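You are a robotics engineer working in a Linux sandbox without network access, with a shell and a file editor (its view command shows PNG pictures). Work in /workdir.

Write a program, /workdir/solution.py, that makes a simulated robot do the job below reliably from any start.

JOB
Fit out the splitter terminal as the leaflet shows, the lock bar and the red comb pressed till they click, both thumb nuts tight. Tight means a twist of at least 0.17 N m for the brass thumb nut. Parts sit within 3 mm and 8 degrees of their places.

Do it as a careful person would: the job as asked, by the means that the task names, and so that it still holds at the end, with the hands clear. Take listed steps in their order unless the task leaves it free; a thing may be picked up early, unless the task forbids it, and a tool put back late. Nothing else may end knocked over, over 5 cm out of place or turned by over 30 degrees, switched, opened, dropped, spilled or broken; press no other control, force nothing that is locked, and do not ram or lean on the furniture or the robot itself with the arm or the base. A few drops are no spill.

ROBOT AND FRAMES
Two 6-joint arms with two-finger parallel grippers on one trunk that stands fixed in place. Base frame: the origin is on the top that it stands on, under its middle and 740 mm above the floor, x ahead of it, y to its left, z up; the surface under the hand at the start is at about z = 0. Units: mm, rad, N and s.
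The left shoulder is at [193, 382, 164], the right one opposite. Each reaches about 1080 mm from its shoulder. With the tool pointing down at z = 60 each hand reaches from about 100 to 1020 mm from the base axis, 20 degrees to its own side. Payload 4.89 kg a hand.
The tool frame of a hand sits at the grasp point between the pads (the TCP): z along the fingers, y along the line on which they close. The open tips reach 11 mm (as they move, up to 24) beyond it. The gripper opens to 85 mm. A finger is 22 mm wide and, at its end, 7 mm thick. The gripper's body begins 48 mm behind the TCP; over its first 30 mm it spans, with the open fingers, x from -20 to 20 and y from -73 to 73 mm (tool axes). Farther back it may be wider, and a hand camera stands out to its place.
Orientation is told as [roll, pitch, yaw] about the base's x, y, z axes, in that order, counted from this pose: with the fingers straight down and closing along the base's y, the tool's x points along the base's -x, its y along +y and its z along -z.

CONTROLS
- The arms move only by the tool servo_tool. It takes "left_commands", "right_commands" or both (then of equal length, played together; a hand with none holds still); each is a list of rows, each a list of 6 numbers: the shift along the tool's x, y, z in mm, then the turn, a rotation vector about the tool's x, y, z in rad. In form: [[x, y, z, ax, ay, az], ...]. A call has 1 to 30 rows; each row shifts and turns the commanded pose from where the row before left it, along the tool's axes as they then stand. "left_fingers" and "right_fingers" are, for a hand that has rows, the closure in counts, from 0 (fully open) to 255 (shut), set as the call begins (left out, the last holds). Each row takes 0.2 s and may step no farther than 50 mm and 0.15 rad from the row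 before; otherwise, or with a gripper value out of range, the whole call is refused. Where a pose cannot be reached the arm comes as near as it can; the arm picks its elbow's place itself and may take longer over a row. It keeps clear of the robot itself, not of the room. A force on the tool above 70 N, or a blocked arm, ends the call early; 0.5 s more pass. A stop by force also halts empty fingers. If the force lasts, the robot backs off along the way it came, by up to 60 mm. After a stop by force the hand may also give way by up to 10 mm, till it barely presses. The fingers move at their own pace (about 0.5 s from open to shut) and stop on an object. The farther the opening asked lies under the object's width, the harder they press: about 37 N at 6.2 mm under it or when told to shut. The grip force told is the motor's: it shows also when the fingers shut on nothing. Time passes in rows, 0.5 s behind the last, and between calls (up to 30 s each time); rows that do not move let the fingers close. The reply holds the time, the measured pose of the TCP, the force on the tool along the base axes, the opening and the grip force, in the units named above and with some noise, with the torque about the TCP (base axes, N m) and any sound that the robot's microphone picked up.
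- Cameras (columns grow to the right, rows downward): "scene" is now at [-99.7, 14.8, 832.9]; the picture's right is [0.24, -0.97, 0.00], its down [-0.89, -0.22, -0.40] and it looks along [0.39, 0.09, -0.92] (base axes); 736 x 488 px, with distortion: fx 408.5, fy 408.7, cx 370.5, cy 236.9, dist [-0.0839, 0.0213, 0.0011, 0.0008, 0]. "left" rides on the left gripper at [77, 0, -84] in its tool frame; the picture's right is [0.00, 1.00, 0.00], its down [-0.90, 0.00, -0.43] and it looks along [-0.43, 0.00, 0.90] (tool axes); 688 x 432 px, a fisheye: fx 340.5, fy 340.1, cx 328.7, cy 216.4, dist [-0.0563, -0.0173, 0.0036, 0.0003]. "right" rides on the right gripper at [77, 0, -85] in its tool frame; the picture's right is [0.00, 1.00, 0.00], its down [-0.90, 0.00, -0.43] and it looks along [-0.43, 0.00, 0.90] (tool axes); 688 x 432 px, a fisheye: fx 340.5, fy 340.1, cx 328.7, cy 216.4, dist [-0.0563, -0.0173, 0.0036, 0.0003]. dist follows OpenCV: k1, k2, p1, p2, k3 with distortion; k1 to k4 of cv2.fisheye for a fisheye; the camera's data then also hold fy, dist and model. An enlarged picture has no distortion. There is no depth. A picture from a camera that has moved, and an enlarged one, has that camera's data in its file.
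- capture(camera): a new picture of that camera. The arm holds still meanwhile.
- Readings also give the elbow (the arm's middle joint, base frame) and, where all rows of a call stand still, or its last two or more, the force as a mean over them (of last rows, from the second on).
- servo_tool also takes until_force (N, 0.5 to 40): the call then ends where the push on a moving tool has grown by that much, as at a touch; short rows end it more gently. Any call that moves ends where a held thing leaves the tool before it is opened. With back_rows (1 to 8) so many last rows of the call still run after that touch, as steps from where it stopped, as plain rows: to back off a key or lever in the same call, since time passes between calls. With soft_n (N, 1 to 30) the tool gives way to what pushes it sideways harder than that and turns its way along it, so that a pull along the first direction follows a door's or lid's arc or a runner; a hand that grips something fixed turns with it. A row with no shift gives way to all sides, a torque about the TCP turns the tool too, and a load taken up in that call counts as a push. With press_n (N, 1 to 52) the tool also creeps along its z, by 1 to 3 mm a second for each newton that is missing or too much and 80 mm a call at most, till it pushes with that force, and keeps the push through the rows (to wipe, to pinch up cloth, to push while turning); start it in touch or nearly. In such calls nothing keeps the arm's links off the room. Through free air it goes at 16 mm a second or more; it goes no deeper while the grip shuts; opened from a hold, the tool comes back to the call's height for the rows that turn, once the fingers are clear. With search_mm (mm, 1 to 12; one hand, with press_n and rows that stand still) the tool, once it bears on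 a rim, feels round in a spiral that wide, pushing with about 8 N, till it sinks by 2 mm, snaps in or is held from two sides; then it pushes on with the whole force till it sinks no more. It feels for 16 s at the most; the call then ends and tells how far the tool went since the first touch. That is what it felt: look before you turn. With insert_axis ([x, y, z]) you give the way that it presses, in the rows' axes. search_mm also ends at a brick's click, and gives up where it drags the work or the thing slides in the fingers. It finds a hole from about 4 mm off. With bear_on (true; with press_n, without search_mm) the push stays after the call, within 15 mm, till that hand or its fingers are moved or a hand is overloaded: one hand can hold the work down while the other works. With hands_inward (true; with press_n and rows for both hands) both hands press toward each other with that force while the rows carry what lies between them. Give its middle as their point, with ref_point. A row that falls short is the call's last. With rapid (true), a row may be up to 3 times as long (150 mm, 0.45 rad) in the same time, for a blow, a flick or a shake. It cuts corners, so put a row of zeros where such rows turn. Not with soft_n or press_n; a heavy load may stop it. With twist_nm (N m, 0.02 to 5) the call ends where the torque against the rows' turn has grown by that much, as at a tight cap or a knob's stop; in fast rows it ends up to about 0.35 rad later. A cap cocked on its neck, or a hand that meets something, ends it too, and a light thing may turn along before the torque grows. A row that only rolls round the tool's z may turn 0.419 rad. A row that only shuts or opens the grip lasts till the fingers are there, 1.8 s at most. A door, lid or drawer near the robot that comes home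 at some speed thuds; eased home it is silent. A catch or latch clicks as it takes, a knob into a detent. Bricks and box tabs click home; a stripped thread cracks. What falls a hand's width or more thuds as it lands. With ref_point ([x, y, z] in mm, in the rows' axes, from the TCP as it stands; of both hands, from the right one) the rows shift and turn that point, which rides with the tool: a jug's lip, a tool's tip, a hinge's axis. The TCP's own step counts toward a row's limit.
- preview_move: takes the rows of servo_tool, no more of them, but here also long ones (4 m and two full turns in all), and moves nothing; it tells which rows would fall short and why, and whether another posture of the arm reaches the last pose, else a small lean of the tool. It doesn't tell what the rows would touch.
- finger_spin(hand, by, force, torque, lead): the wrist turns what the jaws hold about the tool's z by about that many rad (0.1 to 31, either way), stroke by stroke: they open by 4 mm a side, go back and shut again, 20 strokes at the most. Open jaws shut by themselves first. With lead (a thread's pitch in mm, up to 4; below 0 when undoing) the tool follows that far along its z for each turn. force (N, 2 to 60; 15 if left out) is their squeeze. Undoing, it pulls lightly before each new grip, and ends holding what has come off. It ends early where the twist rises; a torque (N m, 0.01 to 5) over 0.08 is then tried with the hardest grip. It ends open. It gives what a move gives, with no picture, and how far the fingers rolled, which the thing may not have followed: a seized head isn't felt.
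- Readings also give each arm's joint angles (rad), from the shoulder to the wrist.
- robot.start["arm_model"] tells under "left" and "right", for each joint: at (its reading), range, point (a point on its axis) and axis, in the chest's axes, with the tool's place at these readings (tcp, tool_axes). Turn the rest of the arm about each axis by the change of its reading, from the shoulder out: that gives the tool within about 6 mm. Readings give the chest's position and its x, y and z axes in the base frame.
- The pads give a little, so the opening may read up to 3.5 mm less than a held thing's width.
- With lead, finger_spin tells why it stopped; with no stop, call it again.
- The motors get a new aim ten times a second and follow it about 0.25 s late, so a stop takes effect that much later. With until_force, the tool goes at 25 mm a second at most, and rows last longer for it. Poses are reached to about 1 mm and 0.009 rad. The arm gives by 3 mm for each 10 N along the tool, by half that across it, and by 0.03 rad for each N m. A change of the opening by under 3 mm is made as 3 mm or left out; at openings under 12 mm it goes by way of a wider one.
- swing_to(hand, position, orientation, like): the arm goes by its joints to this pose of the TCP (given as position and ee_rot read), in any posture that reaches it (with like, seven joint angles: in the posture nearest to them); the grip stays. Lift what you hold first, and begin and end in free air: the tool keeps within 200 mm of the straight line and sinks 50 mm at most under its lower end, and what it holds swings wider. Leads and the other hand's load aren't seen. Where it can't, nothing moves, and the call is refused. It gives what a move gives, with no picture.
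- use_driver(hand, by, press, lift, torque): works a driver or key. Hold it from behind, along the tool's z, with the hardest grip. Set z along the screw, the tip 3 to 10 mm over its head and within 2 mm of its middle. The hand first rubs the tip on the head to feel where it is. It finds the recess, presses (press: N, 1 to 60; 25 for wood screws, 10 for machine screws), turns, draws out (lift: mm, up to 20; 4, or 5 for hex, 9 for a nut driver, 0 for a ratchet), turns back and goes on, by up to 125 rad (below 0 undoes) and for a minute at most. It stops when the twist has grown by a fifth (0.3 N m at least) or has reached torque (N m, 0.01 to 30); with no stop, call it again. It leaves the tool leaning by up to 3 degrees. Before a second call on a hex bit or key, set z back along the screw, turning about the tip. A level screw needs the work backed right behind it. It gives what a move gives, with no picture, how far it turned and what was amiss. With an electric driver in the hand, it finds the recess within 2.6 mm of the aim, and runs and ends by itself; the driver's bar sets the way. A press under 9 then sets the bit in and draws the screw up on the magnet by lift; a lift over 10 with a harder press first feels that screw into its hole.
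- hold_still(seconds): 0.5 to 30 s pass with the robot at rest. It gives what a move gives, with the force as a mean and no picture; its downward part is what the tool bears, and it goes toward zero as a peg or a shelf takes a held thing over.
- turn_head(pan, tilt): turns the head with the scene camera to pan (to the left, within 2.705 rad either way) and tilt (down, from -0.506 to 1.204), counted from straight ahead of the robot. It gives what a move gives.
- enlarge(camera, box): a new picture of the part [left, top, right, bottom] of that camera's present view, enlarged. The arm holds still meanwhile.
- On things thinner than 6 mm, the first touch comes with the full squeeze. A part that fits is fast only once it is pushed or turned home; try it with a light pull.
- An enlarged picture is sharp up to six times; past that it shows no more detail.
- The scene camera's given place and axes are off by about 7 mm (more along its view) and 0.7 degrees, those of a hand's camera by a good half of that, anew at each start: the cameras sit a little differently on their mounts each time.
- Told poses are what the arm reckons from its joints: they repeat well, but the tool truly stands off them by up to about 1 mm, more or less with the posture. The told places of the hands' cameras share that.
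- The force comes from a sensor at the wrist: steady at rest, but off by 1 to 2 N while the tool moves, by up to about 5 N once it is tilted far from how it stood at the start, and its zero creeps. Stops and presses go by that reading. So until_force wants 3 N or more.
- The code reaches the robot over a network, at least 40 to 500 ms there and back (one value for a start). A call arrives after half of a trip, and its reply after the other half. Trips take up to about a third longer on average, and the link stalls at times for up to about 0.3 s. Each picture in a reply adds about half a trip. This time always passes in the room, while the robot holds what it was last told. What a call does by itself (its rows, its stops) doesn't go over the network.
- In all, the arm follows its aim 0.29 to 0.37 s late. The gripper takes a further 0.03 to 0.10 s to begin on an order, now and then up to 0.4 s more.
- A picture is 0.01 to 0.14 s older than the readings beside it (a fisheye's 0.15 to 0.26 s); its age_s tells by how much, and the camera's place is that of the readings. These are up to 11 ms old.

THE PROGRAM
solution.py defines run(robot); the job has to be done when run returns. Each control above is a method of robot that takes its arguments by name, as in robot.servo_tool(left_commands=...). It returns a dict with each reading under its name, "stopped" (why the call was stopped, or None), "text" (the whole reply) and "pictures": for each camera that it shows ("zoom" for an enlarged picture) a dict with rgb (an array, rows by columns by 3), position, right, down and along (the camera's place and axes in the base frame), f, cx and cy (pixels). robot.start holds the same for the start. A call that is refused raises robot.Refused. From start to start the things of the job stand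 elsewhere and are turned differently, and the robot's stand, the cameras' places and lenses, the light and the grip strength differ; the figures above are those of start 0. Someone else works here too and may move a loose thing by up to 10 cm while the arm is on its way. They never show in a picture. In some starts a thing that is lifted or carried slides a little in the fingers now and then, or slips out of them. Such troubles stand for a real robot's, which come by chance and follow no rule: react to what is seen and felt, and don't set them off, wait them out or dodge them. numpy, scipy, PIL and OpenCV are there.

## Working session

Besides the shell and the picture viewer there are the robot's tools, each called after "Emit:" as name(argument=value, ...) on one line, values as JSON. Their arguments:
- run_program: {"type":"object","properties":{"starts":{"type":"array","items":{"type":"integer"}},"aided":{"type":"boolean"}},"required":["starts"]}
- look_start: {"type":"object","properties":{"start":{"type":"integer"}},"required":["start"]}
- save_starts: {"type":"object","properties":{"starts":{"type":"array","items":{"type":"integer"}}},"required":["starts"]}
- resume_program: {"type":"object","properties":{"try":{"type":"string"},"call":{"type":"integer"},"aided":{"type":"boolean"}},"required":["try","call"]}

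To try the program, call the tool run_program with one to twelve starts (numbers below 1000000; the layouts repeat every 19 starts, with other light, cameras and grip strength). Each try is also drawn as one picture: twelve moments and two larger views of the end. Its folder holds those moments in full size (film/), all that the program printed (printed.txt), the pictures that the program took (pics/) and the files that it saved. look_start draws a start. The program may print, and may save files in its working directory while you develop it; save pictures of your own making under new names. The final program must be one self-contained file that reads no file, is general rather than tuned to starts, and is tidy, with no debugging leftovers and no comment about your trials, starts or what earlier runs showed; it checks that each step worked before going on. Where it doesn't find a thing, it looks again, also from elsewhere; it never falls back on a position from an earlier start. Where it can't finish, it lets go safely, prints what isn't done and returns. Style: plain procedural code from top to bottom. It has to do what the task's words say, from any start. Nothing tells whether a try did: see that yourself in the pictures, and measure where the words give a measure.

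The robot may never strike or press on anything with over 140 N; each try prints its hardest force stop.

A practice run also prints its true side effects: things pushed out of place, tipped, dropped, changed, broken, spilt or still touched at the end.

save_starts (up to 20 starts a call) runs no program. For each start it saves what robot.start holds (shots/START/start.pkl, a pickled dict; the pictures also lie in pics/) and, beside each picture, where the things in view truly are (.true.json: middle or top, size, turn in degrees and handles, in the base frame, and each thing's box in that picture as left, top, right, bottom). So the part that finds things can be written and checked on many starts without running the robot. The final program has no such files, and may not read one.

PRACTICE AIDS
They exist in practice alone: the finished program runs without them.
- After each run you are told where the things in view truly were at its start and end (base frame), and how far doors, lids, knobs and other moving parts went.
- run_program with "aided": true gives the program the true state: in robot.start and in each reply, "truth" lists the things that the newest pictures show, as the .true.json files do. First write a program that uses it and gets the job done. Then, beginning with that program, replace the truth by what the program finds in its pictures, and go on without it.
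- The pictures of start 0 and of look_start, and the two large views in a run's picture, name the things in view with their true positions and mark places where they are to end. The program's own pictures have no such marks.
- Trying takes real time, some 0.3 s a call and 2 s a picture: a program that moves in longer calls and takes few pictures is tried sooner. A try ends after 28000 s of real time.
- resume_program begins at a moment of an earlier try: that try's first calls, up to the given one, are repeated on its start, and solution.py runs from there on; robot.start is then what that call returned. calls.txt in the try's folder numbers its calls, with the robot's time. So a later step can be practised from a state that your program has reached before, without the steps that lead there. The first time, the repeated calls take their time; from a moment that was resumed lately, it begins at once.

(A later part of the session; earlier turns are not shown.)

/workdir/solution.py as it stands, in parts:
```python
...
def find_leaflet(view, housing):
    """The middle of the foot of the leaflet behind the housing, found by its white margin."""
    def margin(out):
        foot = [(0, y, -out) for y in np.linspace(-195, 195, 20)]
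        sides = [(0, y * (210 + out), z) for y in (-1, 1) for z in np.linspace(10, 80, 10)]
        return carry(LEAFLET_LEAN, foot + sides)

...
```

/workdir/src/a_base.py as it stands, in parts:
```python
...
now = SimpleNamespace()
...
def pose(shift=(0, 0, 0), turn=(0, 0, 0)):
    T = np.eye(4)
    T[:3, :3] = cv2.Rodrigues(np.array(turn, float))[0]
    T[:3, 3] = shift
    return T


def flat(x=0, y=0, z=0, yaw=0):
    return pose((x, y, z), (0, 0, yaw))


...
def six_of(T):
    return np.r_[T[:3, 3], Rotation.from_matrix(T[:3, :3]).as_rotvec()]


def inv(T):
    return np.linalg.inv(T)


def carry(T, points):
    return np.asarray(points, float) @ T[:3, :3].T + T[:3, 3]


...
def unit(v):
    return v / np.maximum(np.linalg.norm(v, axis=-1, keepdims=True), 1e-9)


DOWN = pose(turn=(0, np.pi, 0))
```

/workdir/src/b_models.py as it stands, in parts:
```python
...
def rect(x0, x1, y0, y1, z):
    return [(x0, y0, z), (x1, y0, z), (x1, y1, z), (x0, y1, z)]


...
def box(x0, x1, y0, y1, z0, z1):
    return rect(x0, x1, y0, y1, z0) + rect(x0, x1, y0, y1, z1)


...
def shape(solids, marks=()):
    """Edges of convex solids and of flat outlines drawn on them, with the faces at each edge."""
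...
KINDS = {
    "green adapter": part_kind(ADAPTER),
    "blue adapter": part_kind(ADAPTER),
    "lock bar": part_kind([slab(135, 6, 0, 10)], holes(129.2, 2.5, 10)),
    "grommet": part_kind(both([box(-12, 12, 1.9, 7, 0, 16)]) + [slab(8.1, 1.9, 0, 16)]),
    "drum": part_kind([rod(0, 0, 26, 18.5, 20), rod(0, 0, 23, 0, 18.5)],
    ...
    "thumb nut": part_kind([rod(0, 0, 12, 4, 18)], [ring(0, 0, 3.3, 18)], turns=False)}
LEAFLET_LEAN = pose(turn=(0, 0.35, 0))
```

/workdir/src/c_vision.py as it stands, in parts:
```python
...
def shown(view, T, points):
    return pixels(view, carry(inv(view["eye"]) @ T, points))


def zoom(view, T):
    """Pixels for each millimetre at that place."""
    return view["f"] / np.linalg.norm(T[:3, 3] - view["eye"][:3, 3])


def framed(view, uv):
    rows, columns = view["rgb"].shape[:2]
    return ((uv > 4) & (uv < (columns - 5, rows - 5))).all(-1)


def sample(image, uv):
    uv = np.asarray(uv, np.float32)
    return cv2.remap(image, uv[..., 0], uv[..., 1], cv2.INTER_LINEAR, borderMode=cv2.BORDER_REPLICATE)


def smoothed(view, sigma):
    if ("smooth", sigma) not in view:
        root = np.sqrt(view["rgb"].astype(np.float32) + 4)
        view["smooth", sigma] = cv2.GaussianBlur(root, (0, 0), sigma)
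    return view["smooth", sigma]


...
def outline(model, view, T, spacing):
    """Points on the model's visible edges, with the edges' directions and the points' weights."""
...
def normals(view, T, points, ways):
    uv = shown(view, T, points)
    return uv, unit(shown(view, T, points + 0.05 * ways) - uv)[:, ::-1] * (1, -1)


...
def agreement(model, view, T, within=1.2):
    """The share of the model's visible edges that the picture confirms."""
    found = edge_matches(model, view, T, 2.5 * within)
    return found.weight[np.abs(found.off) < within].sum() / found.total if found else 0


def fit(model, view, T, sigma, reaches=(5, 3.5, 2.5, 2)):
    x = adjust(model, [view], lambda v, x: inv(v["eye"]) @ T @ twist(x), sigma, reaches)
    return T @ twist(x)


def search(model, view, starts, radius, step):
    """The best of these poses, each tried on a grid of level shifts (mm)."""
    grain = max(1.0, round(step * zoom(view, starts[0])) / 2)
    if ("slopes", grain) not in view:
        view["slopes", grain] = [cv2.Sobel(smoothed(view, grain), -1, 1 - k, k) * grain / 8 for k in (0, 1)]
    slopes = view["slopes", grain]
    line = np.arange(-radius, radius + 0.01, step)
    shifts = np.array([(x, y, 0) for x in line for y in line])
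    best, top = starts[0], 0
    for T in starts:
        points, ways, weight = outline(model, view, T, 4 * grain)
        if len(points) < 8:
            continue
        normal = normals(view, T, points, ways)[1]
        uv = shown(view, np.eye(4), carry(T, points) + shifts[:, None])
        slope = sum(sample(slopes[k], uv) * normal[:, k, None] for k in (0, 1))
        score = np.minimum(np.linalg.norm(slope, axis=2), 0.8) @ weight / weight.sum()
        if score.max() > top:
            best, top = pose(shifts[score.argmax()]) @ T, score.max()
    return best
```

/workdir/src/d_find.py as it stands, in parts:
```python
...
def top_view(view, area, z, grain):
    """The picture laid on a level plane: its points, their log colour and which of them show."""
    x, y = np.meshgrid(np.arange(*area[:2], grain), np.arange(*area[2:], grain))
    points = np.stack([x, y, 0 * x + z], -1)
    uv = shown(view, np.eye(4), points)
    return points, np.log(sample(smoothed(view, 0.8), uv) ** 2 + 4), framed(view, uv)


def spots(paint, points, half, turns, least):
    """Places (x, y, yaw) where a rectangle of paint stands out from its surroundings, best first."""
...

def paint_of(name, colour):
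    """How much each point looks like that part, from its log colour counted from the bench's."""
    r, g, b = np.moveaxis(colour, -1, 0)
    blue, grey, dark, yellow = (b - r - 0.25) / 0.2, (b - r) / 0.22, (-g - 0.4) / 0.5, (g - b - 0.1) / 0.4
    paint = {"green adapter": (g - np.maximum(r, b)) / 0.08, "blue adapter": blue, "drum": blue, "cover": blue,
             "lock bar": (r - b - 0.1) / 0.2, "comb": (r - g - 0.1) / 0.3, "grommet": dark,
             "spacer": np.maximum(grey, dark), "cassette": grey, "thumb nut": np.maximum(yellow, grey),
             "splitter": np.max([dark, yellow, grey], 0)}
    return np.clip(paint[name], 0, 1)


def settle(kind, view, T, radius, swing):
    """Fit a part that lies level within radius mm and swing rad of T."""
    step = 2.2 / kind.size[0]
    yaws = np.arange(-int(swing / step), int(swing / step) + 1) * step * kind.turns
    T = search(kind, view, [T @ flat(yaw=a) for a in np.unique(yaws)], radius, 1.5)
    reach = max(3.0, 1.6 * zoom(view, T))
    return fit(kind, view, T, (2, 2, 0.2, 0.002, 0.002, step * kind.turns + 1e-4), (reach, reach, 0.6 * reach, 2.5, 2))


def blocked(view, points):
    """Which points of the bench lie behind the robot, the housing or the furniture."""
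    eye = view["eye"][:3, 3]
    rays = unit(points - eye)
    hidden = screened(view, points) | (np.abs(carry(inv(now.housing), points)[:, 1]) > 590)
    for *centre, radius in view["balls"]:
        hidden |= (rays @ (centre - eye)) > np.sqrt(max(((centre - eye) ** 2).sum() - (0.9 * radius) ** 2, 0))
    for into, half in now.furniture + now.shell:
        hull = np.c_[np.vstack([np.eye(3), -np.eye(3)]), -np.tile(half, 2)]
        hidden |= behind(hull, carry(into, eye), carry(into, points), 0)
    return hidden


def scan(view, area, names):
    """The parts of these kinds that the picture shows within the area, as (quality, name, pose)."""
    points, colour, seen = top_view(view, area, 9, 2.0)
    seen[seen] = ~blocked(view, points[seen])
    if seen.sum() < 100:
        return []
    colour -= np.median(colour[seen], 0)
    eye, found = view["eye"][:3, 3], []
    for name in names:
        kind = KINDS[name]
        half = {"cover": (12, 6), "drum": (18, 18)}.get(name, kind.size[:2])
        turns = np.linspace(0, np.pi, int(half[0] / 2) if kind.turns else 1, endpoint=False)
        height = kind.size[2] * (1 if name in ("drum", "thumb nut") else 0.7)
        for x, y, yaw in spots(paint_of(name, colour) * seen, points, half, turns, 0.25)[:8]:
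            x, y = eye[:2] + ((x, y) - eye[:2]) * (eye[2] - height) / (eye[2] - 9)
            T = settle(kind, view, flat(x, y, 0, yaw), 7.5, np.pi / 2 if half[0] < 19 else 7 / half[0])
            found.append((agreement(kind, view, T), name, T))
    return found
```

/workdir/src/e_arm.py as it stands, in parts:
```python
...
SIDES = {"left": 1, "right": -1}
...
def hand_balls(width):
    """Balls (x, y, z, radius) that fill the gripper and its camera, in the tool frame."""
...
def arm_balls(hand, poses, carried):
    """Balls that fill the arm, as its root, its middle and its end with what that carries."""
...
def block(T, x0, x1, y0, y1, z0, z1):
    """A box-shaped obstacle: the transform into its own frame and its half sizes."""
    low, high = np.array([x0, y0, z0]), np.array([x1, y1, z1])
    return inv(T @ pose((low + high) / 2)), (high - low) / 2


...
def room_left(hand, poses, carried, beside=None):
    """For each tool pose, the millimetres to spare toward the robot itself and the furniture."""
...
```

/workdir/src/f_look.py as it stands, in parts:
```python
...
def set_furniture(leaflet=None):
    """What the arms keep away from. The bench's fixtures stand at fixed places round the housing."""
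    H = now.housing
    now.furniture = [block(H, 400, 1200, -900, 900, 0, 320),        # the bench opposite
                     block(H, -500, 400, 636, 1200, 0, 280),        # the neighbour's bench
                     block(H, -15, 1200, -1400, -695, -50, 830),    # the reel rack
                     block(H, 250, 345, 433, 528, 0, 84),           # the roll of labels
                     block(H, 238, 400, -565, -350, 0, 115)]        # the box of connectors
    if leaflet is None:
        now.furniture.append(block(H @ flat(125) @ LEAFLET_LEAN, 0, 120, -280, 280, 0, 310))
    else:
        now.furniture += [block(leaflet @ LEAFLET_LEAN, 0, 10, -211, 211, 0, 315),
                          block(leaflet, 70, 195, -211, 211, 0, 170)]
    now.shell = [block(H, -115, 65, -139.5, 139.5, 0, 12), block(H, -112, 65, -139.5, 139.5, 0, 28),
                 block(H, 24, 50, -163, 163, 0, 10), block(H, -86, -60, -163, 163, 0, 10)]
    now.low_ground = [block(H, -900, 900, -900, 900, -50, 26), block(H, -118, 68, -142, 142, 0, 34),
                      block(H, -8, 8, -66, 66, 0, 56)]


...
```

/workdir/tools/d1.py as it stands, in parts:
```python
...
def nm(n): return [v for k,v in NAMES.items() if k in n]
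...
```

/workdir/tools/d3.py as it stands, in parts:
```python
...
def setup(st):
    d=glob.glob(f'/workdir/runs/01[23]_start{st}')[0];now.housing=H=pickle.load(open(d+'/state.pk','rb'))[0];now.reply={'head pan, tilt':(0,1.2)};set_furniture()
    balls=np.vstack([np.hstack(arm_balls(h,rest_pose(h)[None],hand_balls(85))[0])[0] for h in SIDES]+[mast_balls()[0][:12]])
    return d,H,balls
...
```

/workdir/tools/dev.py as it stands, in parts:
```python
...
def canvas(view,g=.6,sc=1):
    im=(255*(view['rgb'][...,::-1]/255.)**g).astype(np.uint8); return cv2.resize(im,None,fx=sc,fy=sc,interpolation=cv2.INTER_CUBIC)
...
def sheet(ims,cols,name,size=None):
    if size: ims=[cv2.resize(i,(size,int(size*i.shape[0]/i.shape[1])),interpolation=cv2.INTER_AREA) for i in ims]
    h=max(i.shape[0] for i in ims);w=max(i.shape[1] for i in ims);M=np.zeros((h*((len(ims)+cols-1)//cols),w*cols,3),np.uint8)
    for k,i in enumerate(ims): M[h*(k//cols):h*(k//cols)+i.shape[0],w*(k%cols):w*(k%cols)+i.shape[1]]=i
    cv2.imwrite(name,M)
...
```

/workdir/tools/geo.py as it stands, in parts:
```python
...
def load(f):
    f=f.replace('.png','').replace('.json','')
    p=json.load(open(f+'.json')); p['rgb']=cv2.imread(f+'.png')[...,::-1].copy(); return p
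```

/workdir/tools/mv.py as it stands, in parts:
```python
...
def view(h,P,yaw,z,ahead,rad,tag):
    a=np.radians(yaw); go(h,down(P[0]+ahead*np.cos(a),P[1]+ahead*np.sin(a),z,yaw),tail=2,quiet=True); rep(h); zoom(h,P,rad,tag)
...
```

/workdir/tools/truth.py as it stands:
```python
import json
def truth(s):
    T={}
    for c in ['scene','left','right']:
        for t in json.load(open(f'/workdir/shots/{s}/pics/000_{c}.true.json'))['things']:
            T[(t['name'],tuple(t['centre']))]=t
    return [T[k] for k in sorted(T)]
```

View /workdir/v/a.png

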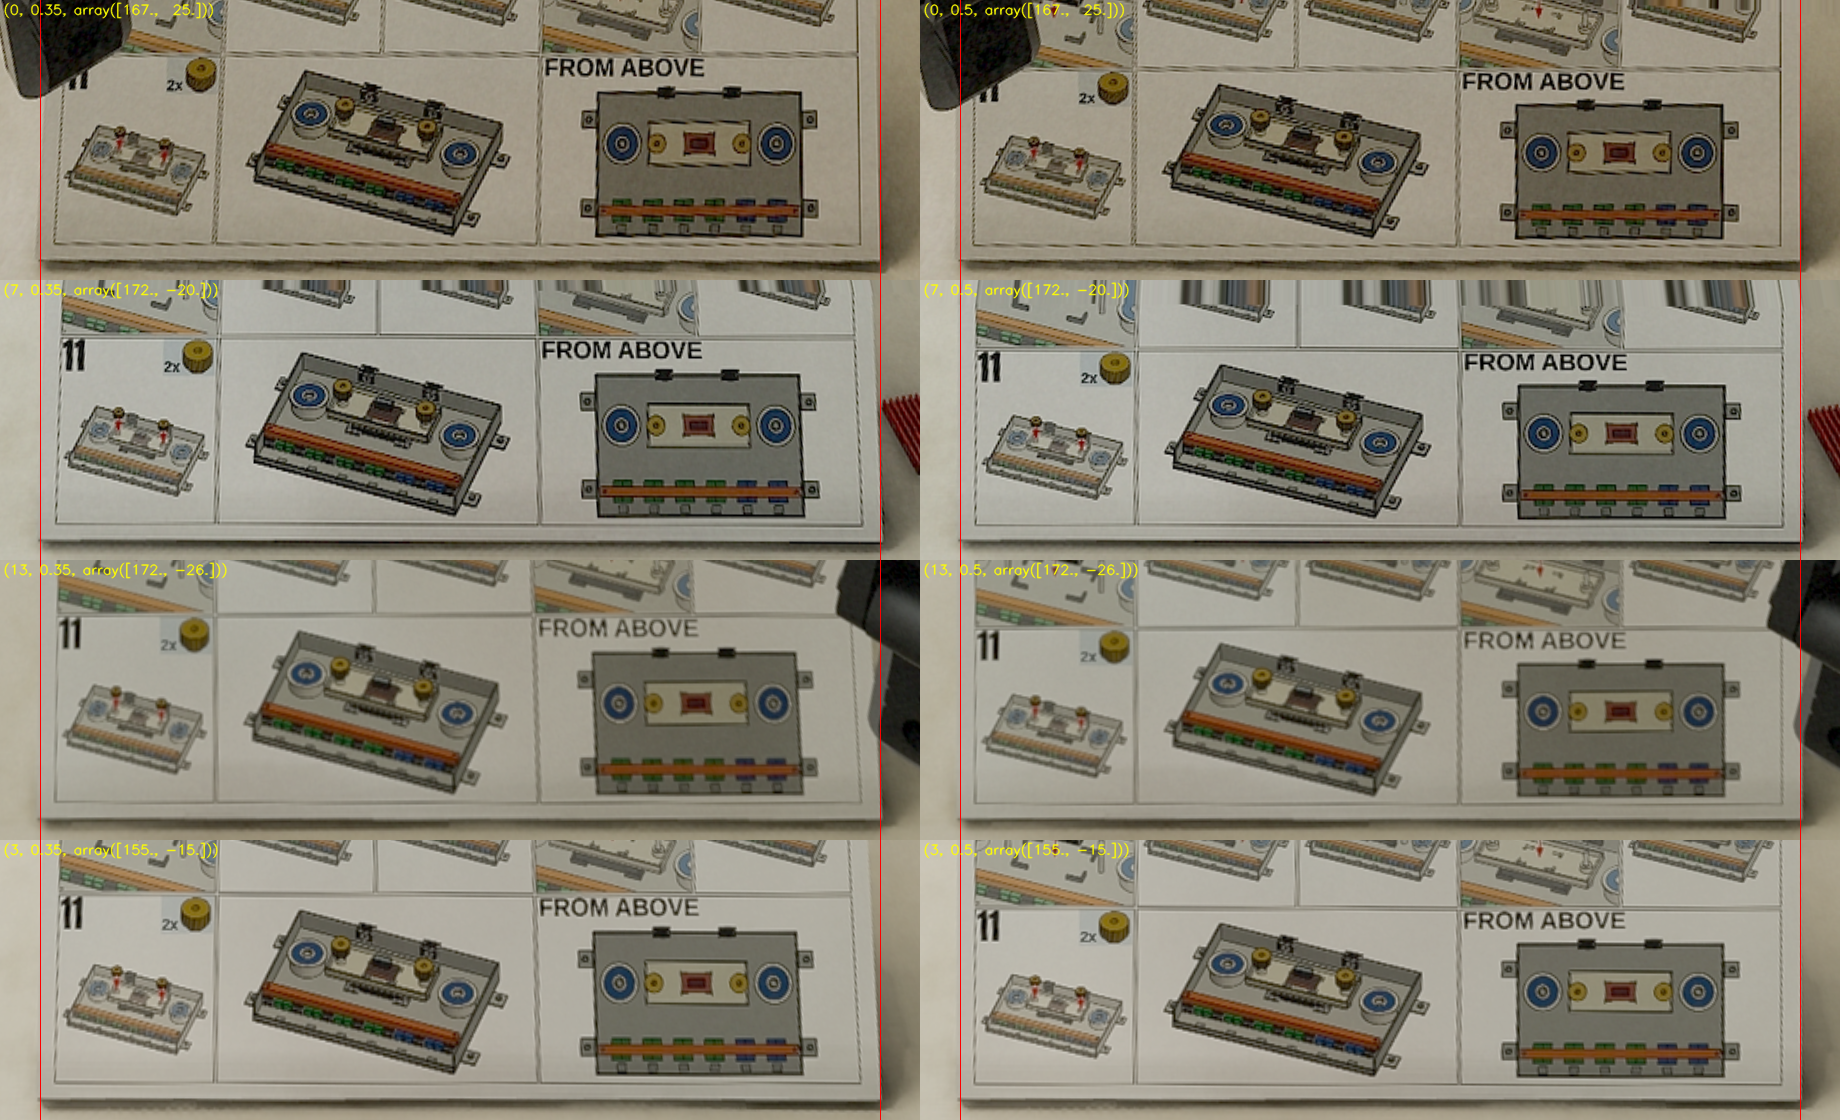

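```bash
cd /workdir && rm -f v/* && python - <<'E'
s=open('src/b_models.py').read()
s=s.replace('''LEAFLET_LEAN = pose(turn=(0, 0.35, 0))
''','''LEAFLET = shape([box(0, 310, -210, 210, -3, 0)],
                [rect(7, 94.5, -202, 202, 0), rect(7, 94.5, -40.5, 121.5, 0), rect(11, 77, -172.5, -69, 0)])
LEAFLET_LEAN = pose(turn=(0, -1.06, 0))
''')
open('src/b_models.py','w').write(s)
s=open('src/d_find.py').read()
s=s.replace('''def paint_of(''','''def find_leaflet(view):
    """The middle of the foot of the leaflet that stands behind the housing, or None."""
    starts = [now.housing @ flat(165, -5, 0, yaw) @ LEAFLET_LEAN for yaw in np.radians(np.arange(-7, 7.1, 1))]
    T = fit(LEAFLET, view, search(LEAFLET, view, starts, 57.5, 2.5), (3, 3, 3, 0.01, 0.01, 0.01), (5, 4, 3))
    print(six_of(inv(now.housing)@T@inv(LEAFLET_LEAN)),agreement(LEAFLET, view, T, 2))  # DEV
    return T @ inv(LEAFLET_LEAN) if agreement(LEAFLET, view, T, 2) > 0.4 else None


def paint_of(''')
s=s.replace('''    seen[seen] = ~blocked(view, points[seen])
''','''    hidden = blocked(view, points.reshape(-1, 3)).reshape(seen.shape)
    seen &= ~hidden
''')
s=s.replace('''        for x, y, yaw in spots(paint_of(name, colour) * seen, points, half, turns, 0.25)[:8]:
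''','''        paint = paint_of(name, colour)
        patch = cv2.connectedComponents((paint > 0.5).astype(np.uint8))[1]
        clutter = np.bincount(patch.ravel(), hidden.ravel()) > 0.55 * np.bincount(patch.ravel())
        paint *= seen & ~(clutter[patch] & (patch > 0))
        for x, y, yaw in spots(paint, points, half, turns, 0.3)[:8]:
''')
open('src/d_find.py','w').write(s)
s=open('src/f_look.py').read()
s=s.replace('''block(H @ flat(125) @ LEAFLET_LEAN, 0, 120, -280, 280, 0, 310))''','''block(H @ flat(125) @ LEAFLET_LEAN, 0, 315, -280, 280, -120, 0))''')
s=s.replace('''[block(leaflet @ LEAFLET_LEAN, 0, 10, -211, 211, 0, 315),
                          block(leaflet, 70, 195, -211, 211, 0, 170)]''','''[block(leaflet @ LEAFLET_LEAN, 0, 315, -211, 211, -10, 0),
                          block(leaflet, 5, 195, -211, 211, 0, 8), block(leaflet, 100, 195, -211, 211, 0, 170)]''')
open('src/f_look.py','w').write(s)
s=open('tools/d3.py').read()
s=s.replace("set_furniture()","set_furniture(find_leaflet(pickle.load(open(d+'/mid.pkl','rb'))))")
open('tools/d3.py','w').write(s)
E
cd tools && python -c "
from d3 import *
for s in (0,1,2,3,5,7,9,11,13,18): setup(s)"; python d3.py 7 1 2
```

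```text
[166.34  25.5   -0.23  -0.    -0.     0.06] 0.7640230487047049
[180.41  11.42  -0.41   0.    -0.01   0.01] 0.6329866214496334
[175.56  18.45  -0.58   0.    -0.01  -0.02] 0.7989472413515027
[155.8  -15.5    1.8    0.     0.01   0.  ] 0.8199081258839725
[164.98 -47.78   1.68   0.     0.01   0.05] 0.8131759414602728
[171.31 -20.48  -0.53   0.    -0.01   0.  ] 0.8136182298474278
[163.66  12.56  -0.62  -0.    -0.01   0.  ] 0.728263972357937
[177.58 -13.98   1.22   0.     0.01   0.02] 0.8026437509512958
[173.53 -26.62   0.77   0.     0.01  -0.02] 0.758825391890922
[148.02 -23.46   1.06   0.01   0.01   0.03] 0.7297267458572327
[171.31 -20.48  -0.53   0.    -0.01   0.  ] 0.8136182298474278
7 18.4s
   green adapter 3 91* 91* 89* 89* 88* 86 79* 64*
   blue adapter 2 93* 92 91 89* 54 52 50 48 47 41
   lock bar 1 98*
   grommet 2 71 58 58 56 53 53 52 51 48 48
   drum 2 97* 97* 31 31 30 29 26 25 24 21
   splitter 1 48 47 43 42 41 38 30 28 22 22
   spacer 2 71* 68* 67* 51 46 45 45 45 45 44
   cassette 1 82* 77* 24 12
   comb 0 65 51 48 48 45 39 33 30 30 28
   cover 1 63* 62* 30 30 24 23 22 21 20 18
   thumb nut 1 79* 76 72 72* 51 50 48 45 44 43
[180.41  11.42  -0.41   0.    -0.01   0.01] 0.6329866214496334
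1 22.9s
   green adapter 4 94* 92* 87* 77* 72*
   blue adapter 2 100* 97* 94 73* 58 52 48 47 46 46
   lock bar 1 99* 99*
   grommet 2 95* 83* 62 58 55 53 52 51 50 46
   drum 2 95* 95* 94* 94* 43 43 34 34 32 32
   splitter 1 57 49 34 31 29 28 27 27 25 24
   spacer 2 70 57* 55 55 55 52* 50* 49 43 42
   cassette 1 64* 20 17 17 14
   comb 0 72 45 37 32 26 25 24 23 23 22
   cover 1 71* 70* 56* 53* 50* 28 24 22 19 19
   thumb nut 0 73 69 68 48 47 47 45 44 44 40
[175.56  18.45  -0.58   0.    -0.01  -0.02] 0.7989472413515027
2 22.0s
   green adapter 4 95* 92* 92* 92* 84* 77* 73* 71* 57*
   blue adapter 2 84* 79* 55 48 48 45 43 40 39 37
   lock bar 1 94* 94* 88 86 82 82 79 77 48 32
   grommet 2 87* 82* 68* 60 57 57 55 53 52 52
   drum 2 98* 98* 96* 22 22 21 21 21 20 19
   splitter 1 44 43 24 23 23 22 21 21 20 18
   spacer 2 73* 67* 53 52 51 51 50 49 45 43
   cassette 1 55*
   comb 0 83 34 33 32 31 29 27 26 26 25
   cover 1 62* 59* 59* 39* 19 17 17 16 15 14
   thumb nut 0 77 75 71 59 48 47 47 46 43 42
```

View /workdir/v/s1.png

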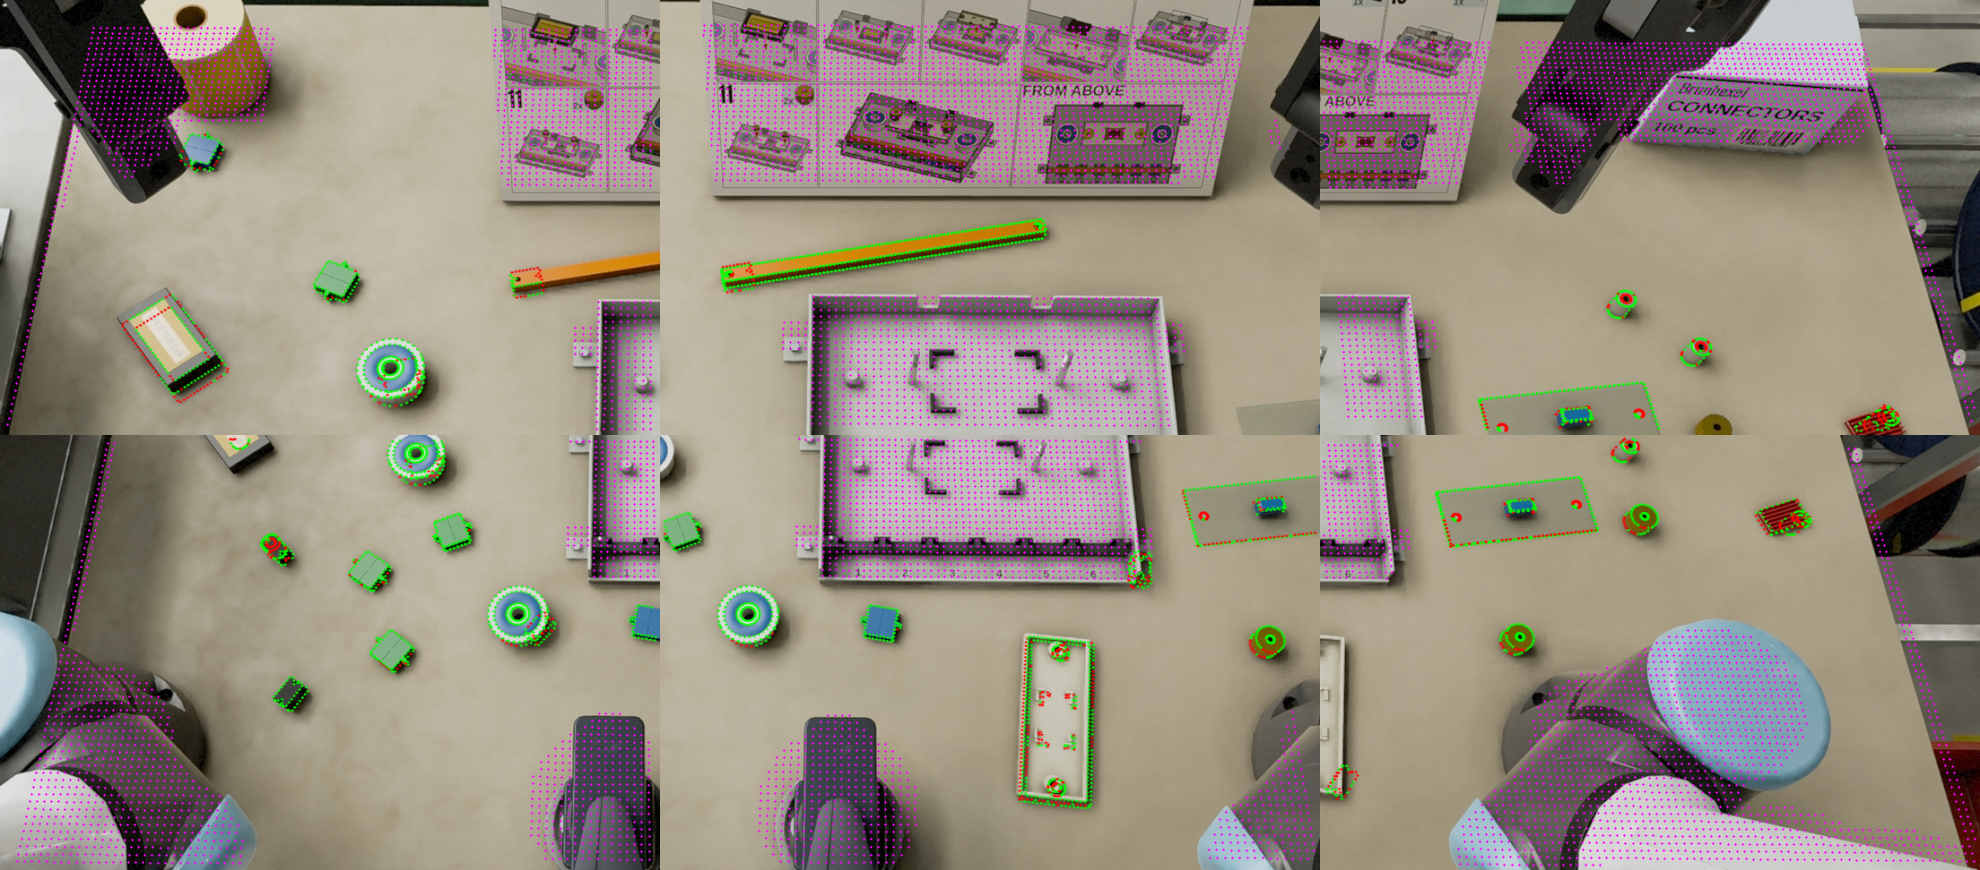

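```bash
cd /workdir && rm -f v/* && python - <<'E'
s=open('src/c_vision.py').read()
s=s[:s.index('def search(')]
s+='''def edge_field(view, blur):
    """The picture's edges as thin lines, then blurred; each holds twice the angle of its normal."""
    if ("edges", blur) not in view:
        sigma = max(0.8, blur / 2)
        gx, gy = (cv2.Sobel(smoothed(view, sigma), -1, 1 - k, k) * sigma / 6.4 for k in (0, 1))
        field = ((gx + 1j * gy) ** 2).sum(2)
        strength = np.sqrt(np.abs(field)) + 1e-6
        normal = np.sqrt(field) / strength
        grid, step = np.dstack(np.indices(strength.shape)[::-1]), np.dstack([normal.real, normal.imag])
        crest = strength >= np.maximum(sample(strength, grid + step), sample(strength, grid - step))
        field = normal ** 2 * crest * np.clip((strength - 0.06) / 0.3, 0, 1)
        view["edges", blur] = cv2.GaussianBlur(np.dstack([field.real, field.imag]), (0, 0), blur)
    return view["edges", blur]


def search(model, view, starts, radius, step):
    """The best of these poses, each tried on a grid of level shifts (mm)."""
    blur = max(1.0, round(step * zoom(view, starts[0])) / 2)
    line = np.arange(-radius, radius + 0.01, step)
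    shifts = np.array([(x, y, 0) for x in line for y in line])
    best, top = starts[0], 0
    for T in starts:
        points, ways, weight = outline(model, view, T, 4 * blur)
        if len(points) < 8:
            continue
        nx, ny = normals(view, T, points, ways)[1].T
        field = sample(edge_field(view, blur), shown(view, np.eye(4), carry(T, points) + shifts[:, None]))
        score = (field[..., 0] * (nx * nx - ny * ny) + field[..., 1] * 2 * nx * ny) @ weight / weight.sum()
        if score.max() > top:
            best, top = pose(shifts[score.argmax()]) @ T, score.max()
    return best
'''
open('src/c_vision.py','w').write(s)
s=open('src/d_find.py').read()
s=s[:s.index('def settle(')]+'''def settle(kind, view, T, radius, swing):
    """Fit a part that lies level within radius mm and swing rad of T."""
    step = 2 / kind.size[0] * kind.turns + 1e-4
    count = int(swing / step) * kind.turns
    T = search(kind, view, [T @ flat(yaw=k * step) for k in range(-count, count + 1)], radius, 1.25)
    reach = max(2.5, 1.1 * zoom(view, T))
    return fit(kind, view, T, (2, 2, 0.2, 0.002, 0.002, step), (reach, reach, max(0.6 * reach, 2), 2))


def covers(name, T, points, margin):
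    """Which points lie over the part's footprint, grown by the margin."""
    local, size = carry(inv(T), points)[..., :2], KINDS[name].size
    if KINDS[name].turns:
        return (np.abs(local) < size[:2] + margin).all(-1)
    return np.linalg.norm(local, axis=-1) < size[0] + margin


'''+s[s.index('def blocked('):s.index('def scan(')]+'''def scan(view, area, names):
    """The parts of these kinds that the picture shows within the area, as (quality, name, pose)."""
    points, colour, seen = top_view(view, area, 9, 2.0)
    hidden = blocked(view, points.reshape(-1, 3)).reshape(seen.shape)
    seen &= ~hidden
    if seen.sum() < 100:
        return []
    bench, eye, found = np.median(colour[seen], 0), view["eye"][:3, 3], []
    for name in sorted(names, key=lambda name: -KINDS[name].size[0]):
        kind = KINDS[name]
        half = np.array({"cover": (12, 6), "drum": (18, 18)}.get(name, kind.size[:2]))
        paint = paint_of(name, colour - bench)
        patch = cv2.connectedComponents((paint > 0.5).astype(np.uint8))[1]
        clutter = np.bincount(patch.ravel(), hidden.ravel()) > 0.55 * np.bincount(patch.ravel())
        paint *= seen & ~(clutter[patch] & (patch > 0))
        turns = np.linspace(0, np.pi, int(half[0] / 2) if kind.turns else 1, endpoint=False)
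        for x, y, yaw in spots(paint, points, half, turns, 0.3)[:8]:
            x, y = eye[:2] + ((x, y) - eye[:2]) * (eye[2] - 0.8 * kind.size[2]) / (eye[2] - 9)
            if any(quality > 0.5 and covers(*part, (x, y, 0), 2) for quality, *part in found):
                continue
            T = settle(kind, view, flat(x, y, 0, yaw), 7.5 if half[0] < 30 else 15,
                       np.pi / 2 if half[0] < 21 else 9 / half[0])
            grid = np.linspace(-0.7, 0.7, 6)
            uv = shown(view, T, [[(a * half[0], b * half[1], kind.size[2]) for a in grid] for b in grid])
            likeness = paint_of(name, np.log(sample(smoothed(view, 0.8), uv) ** 2 + 4) - bench) * framed(view, uv)
            found.append((agreement(kind, view, T) * min(1, likeness.mean() / 0.5), name, T))
    return found
'''
open('src/d_find.py','w').write(s)
E
cd tools && python d3.py 7 1 2
```

```text
[171.24 -20.32   2.07   0.     0.01  -0.  ] 0.8296634401515516
7 15.5s
   green adapter 3 92* 92* 89* 88* 86 85* 83* 30*
   blue adapter 2 93* 90* 57
   lock bar 1 98*
   grommet 2 50 50 49 46 44 44 43 42 38 38
   drum 2 97* 97* 28 25 25 23 23 22 22 21
   splitter 1 58 33 30 23 16 12 11 10 9 7
   spacer 2 68* 68* 67* 53 44 44 44 42 41 39
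   cassette 1 82* 74* 18 16 7
   comb 0 89 64 51 36 34
   cover 1 59* 29 26 23 22 19 18 17 16 15
   thumb nut 1 82* 76 74 72* 43 36 35 29 26 26
[180.57  11.44  -0.63  -0.    -0.01   0.01] 0.6407693117639445
1 19.7s
   green adapter 4 92* 92* 84* 77* 72*
   blue adapter 2 100* 96* 72*
   lock bar 1 99*
   grommet 2 95* 83* 78 50 49 48 47 47 46 45
   drum 2 96* 95* 94* 94* 32 32 27 26 26 25
   splitter 1 49* 29 26 24 22 20 19 17 13 10
   spacer 2 61* 59* 57* 54 43 43 41 41 40 40
   cassette 1 78* 16 12 10 8
   comb 0 75 47 46 39 38
   cover 1 73* 56* 53* 27 25 21 19 16 15 15
   thumb nut 0 73 71 66 34 34 29 29 25 24 21
[175.54  18.55  -0.56  -0.    -0.01  -0.03] 0.7723552475184626
2 16.2s
   green adapter 4 95* 92* 92* 92* 84* 82* 73* 57* 55*
   blue adapter 2 84* 79* 14 14 12 10 7 7 6 5
   lock bar 1 94* 0 0 0 0 0
   grommet 2 87* 82* 61* 46 41 41 41 40 39 39
   drum 2 98* 98* 96* 24 24 22 22 21 20 19
   splitter 1 30 26 25 24 21 15 14 14 13 13
   spacer 2 68* 64* 46 45 43 43 41 41 40 40
   cassette 1 64*
   comb 0 97 45 41 38 30 19
   cover 1 59* 59* 59* 30* 17 17 15 14 14 12
   thumb nut 0 75 73 70 28 15
```

View /workdir/v/s7.png

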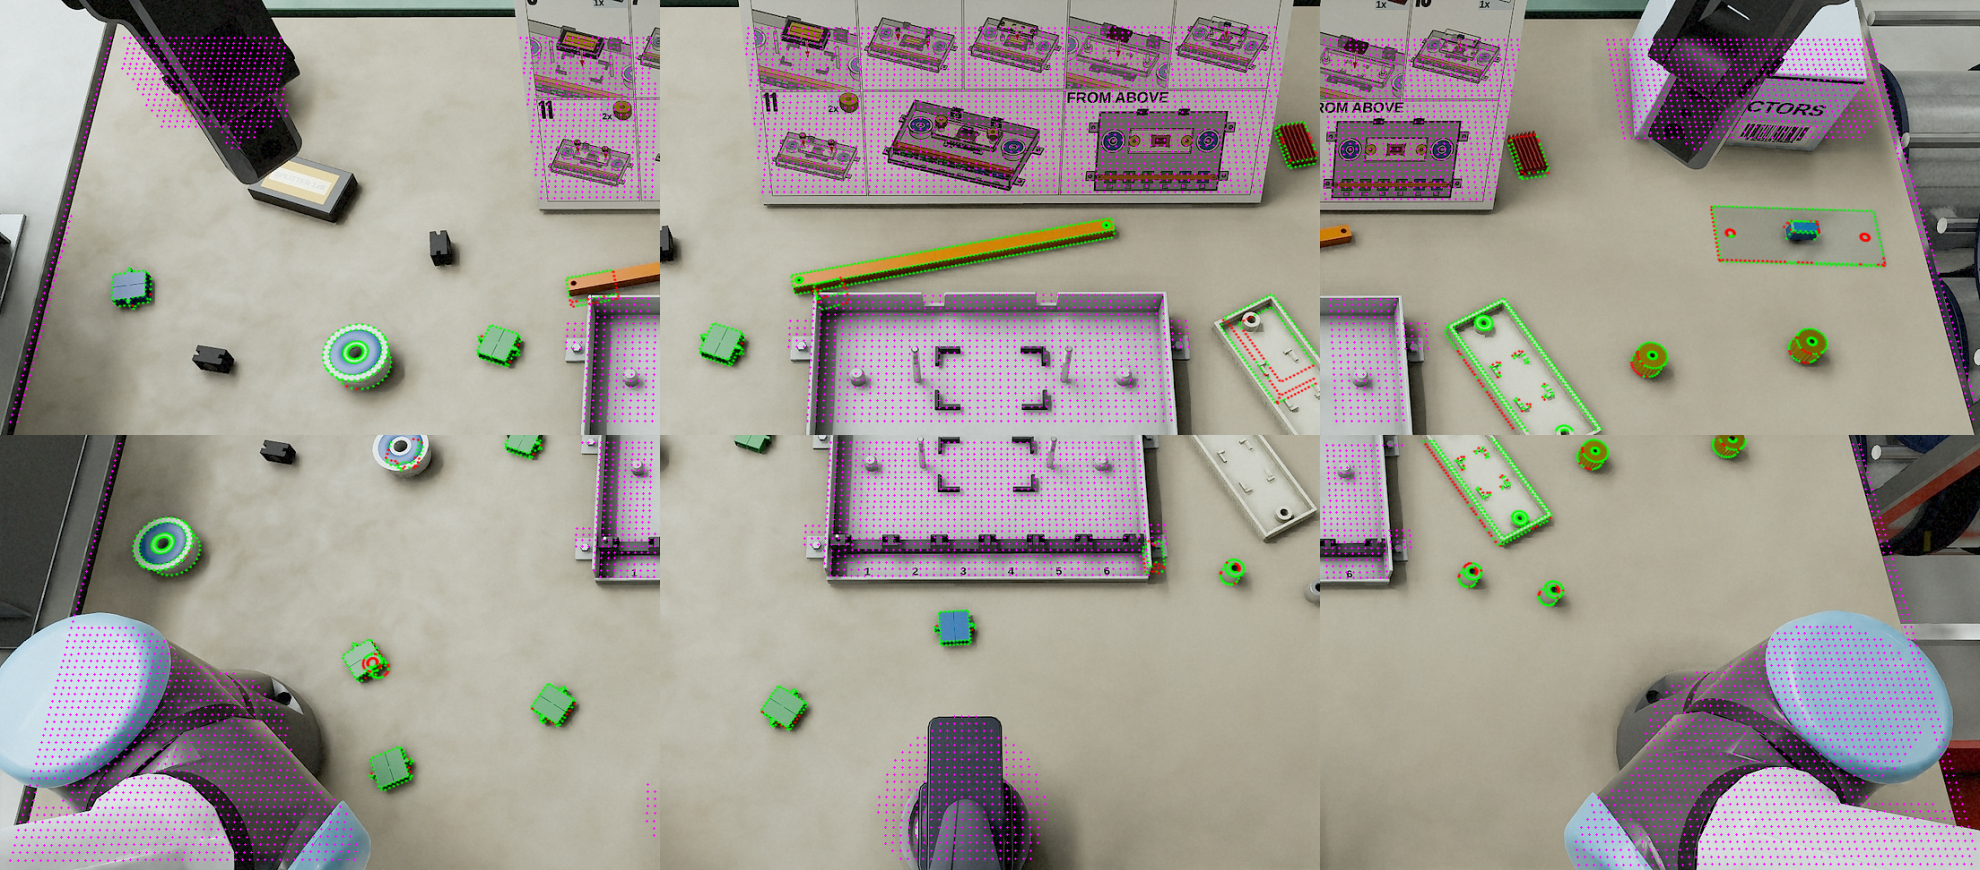

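```bash
cd /workdir/tools && cat > d6.py <<'E'
from d3 import *
P=np.array([t['centre'] for s in range(19) for t in truth(s) if nm(t['name'])],float)
print(len(P),P.min(0),P.max(0))
HL=pickle.load(open('../meas/HL.pk','rb'));print(type(HL),str(HL)[:200])
eye=np.array([-100,0,833.]);rays=unit(P-eye);now.reply={'head pan, tilt':(0,1.2)};now.housing=flat(335,0);set_furniture()
res=[]
for x,y,z in itertools.product((130,170,210,250,290),(170,220,270,330),(520,560,620,680)):
    poses={h:flat(x,y*s,z,-.8*s)@DOWN for h,s in SIDES.items()}
    balls=np.vstack([np.hstack(arm_balls(h,poses[h][None],hand_balls(85))[0])[0] for h in SIDES])
    d=np.linalg.norm(balls[:,:3]-eye,axis=1);ang=np.arccos(np.clip(rays@unit(balls[:,:3]-eye).T,-1,1))-np.arcsin(balls[:,3]/d)
    m=ang.min(1)*900
    res.append(((m<25).sum(),(m<0).sum(),x,y,z,round(room_left('left',poses['left'],hand_balls(85),poses['right'])[0])))
for r in sorted(res)[:14]: print(r)
E
python d6.py
cat > d7.py <<'E'
from d3 import *
d,H,balls=setup(7);v=pickle.load(open(f'{d}/tile5.pkl','rb'));ims=[]
for t in truth(7):
    if 'grom' in t['name'] or 'splitter b' in t['name']:
        k=KINDS[nm(t['name'])[0]];T0=flat(*t['centre'][:2],0,np.radians(t['yaw']));T=settle(k,v,T0,7.5,.3);print(six_of(inv(T0)@T),agreement(k,v,T))
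        u=shown(v,T,[0,0,8]).astype(int);im=paint(G,canvas(v,.5,4),k,v,T,4);r=260 if 'spl' in t['name'] else 130
        ims.append(cv2.resize(im[4*u[1]-r:4*u[1]+r,4*u[0]-r:4*u[0]+r],(500,500)))
sheet(ims,3,'../v/a.png')
E
python d7.py
```

```text
304 [   9. -655.    5.] [652. 648.  10.]
<class 'dict'> {0: (array([[  1.  ,  -0.  ,   0.  , 293.59],
       [  0.  ,   1.  ,  -0.  , 130.08],
       [ -0.  ,   0.  ,   1.  ,  -1.  ],
       [  0.  ,   0.  ,   0.  ,   1.  ]]), array([[  1.  ,   0.05,   0. 
(np.int64(1), np.int64(0), 130, 170, 620, 93)
(np.int64(1), np.int64(0), 130, 170, 680, 93)
(np.int64(1), np.int64(0), 130, 220, 620, 93)
(np.int64(1), np.int64(0), 130, 220, 680, 93)
(np.int64(1), np.int64(0), 170, 170, 620, 93)
(np.int64(1), np.int64(0), 170, 170, 680, 93)
(np.int64(1), np.int64(0), 210, 170, 560, 93)
(np.int64(1), np.int64(0), 210, 170, 620, 93)
(np.int64(1), np.int64(0), 210, 170, 680, 93)
(np.int64(1), np.int64(0), 250, 170, 520, 93)
(np.int64(1), np.int64(0), 250, 170, 560, 93)
(np.int64(1), np.int64(0), 250, 170, 620, 93)
(np.int64(2), np.int64(0), 170, 220, 560, 93)
(np.int64(2), np.int64(0), 170, 220, 620, 93)
[171.24 -20.32   2.07   0.     0.01  -0.  ] 0.8296634401515516
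[ 0.4   0.77 -0.01 -0.   -0.   -0.01] 0.8267475235802324
[ 1.41 -0.04 -0.    0.   -0.   -0.01] 0.7677056261405283
[-0.56 -1.06 -0.   -0.   -0.    0.  ] 0.7263880954027816
```

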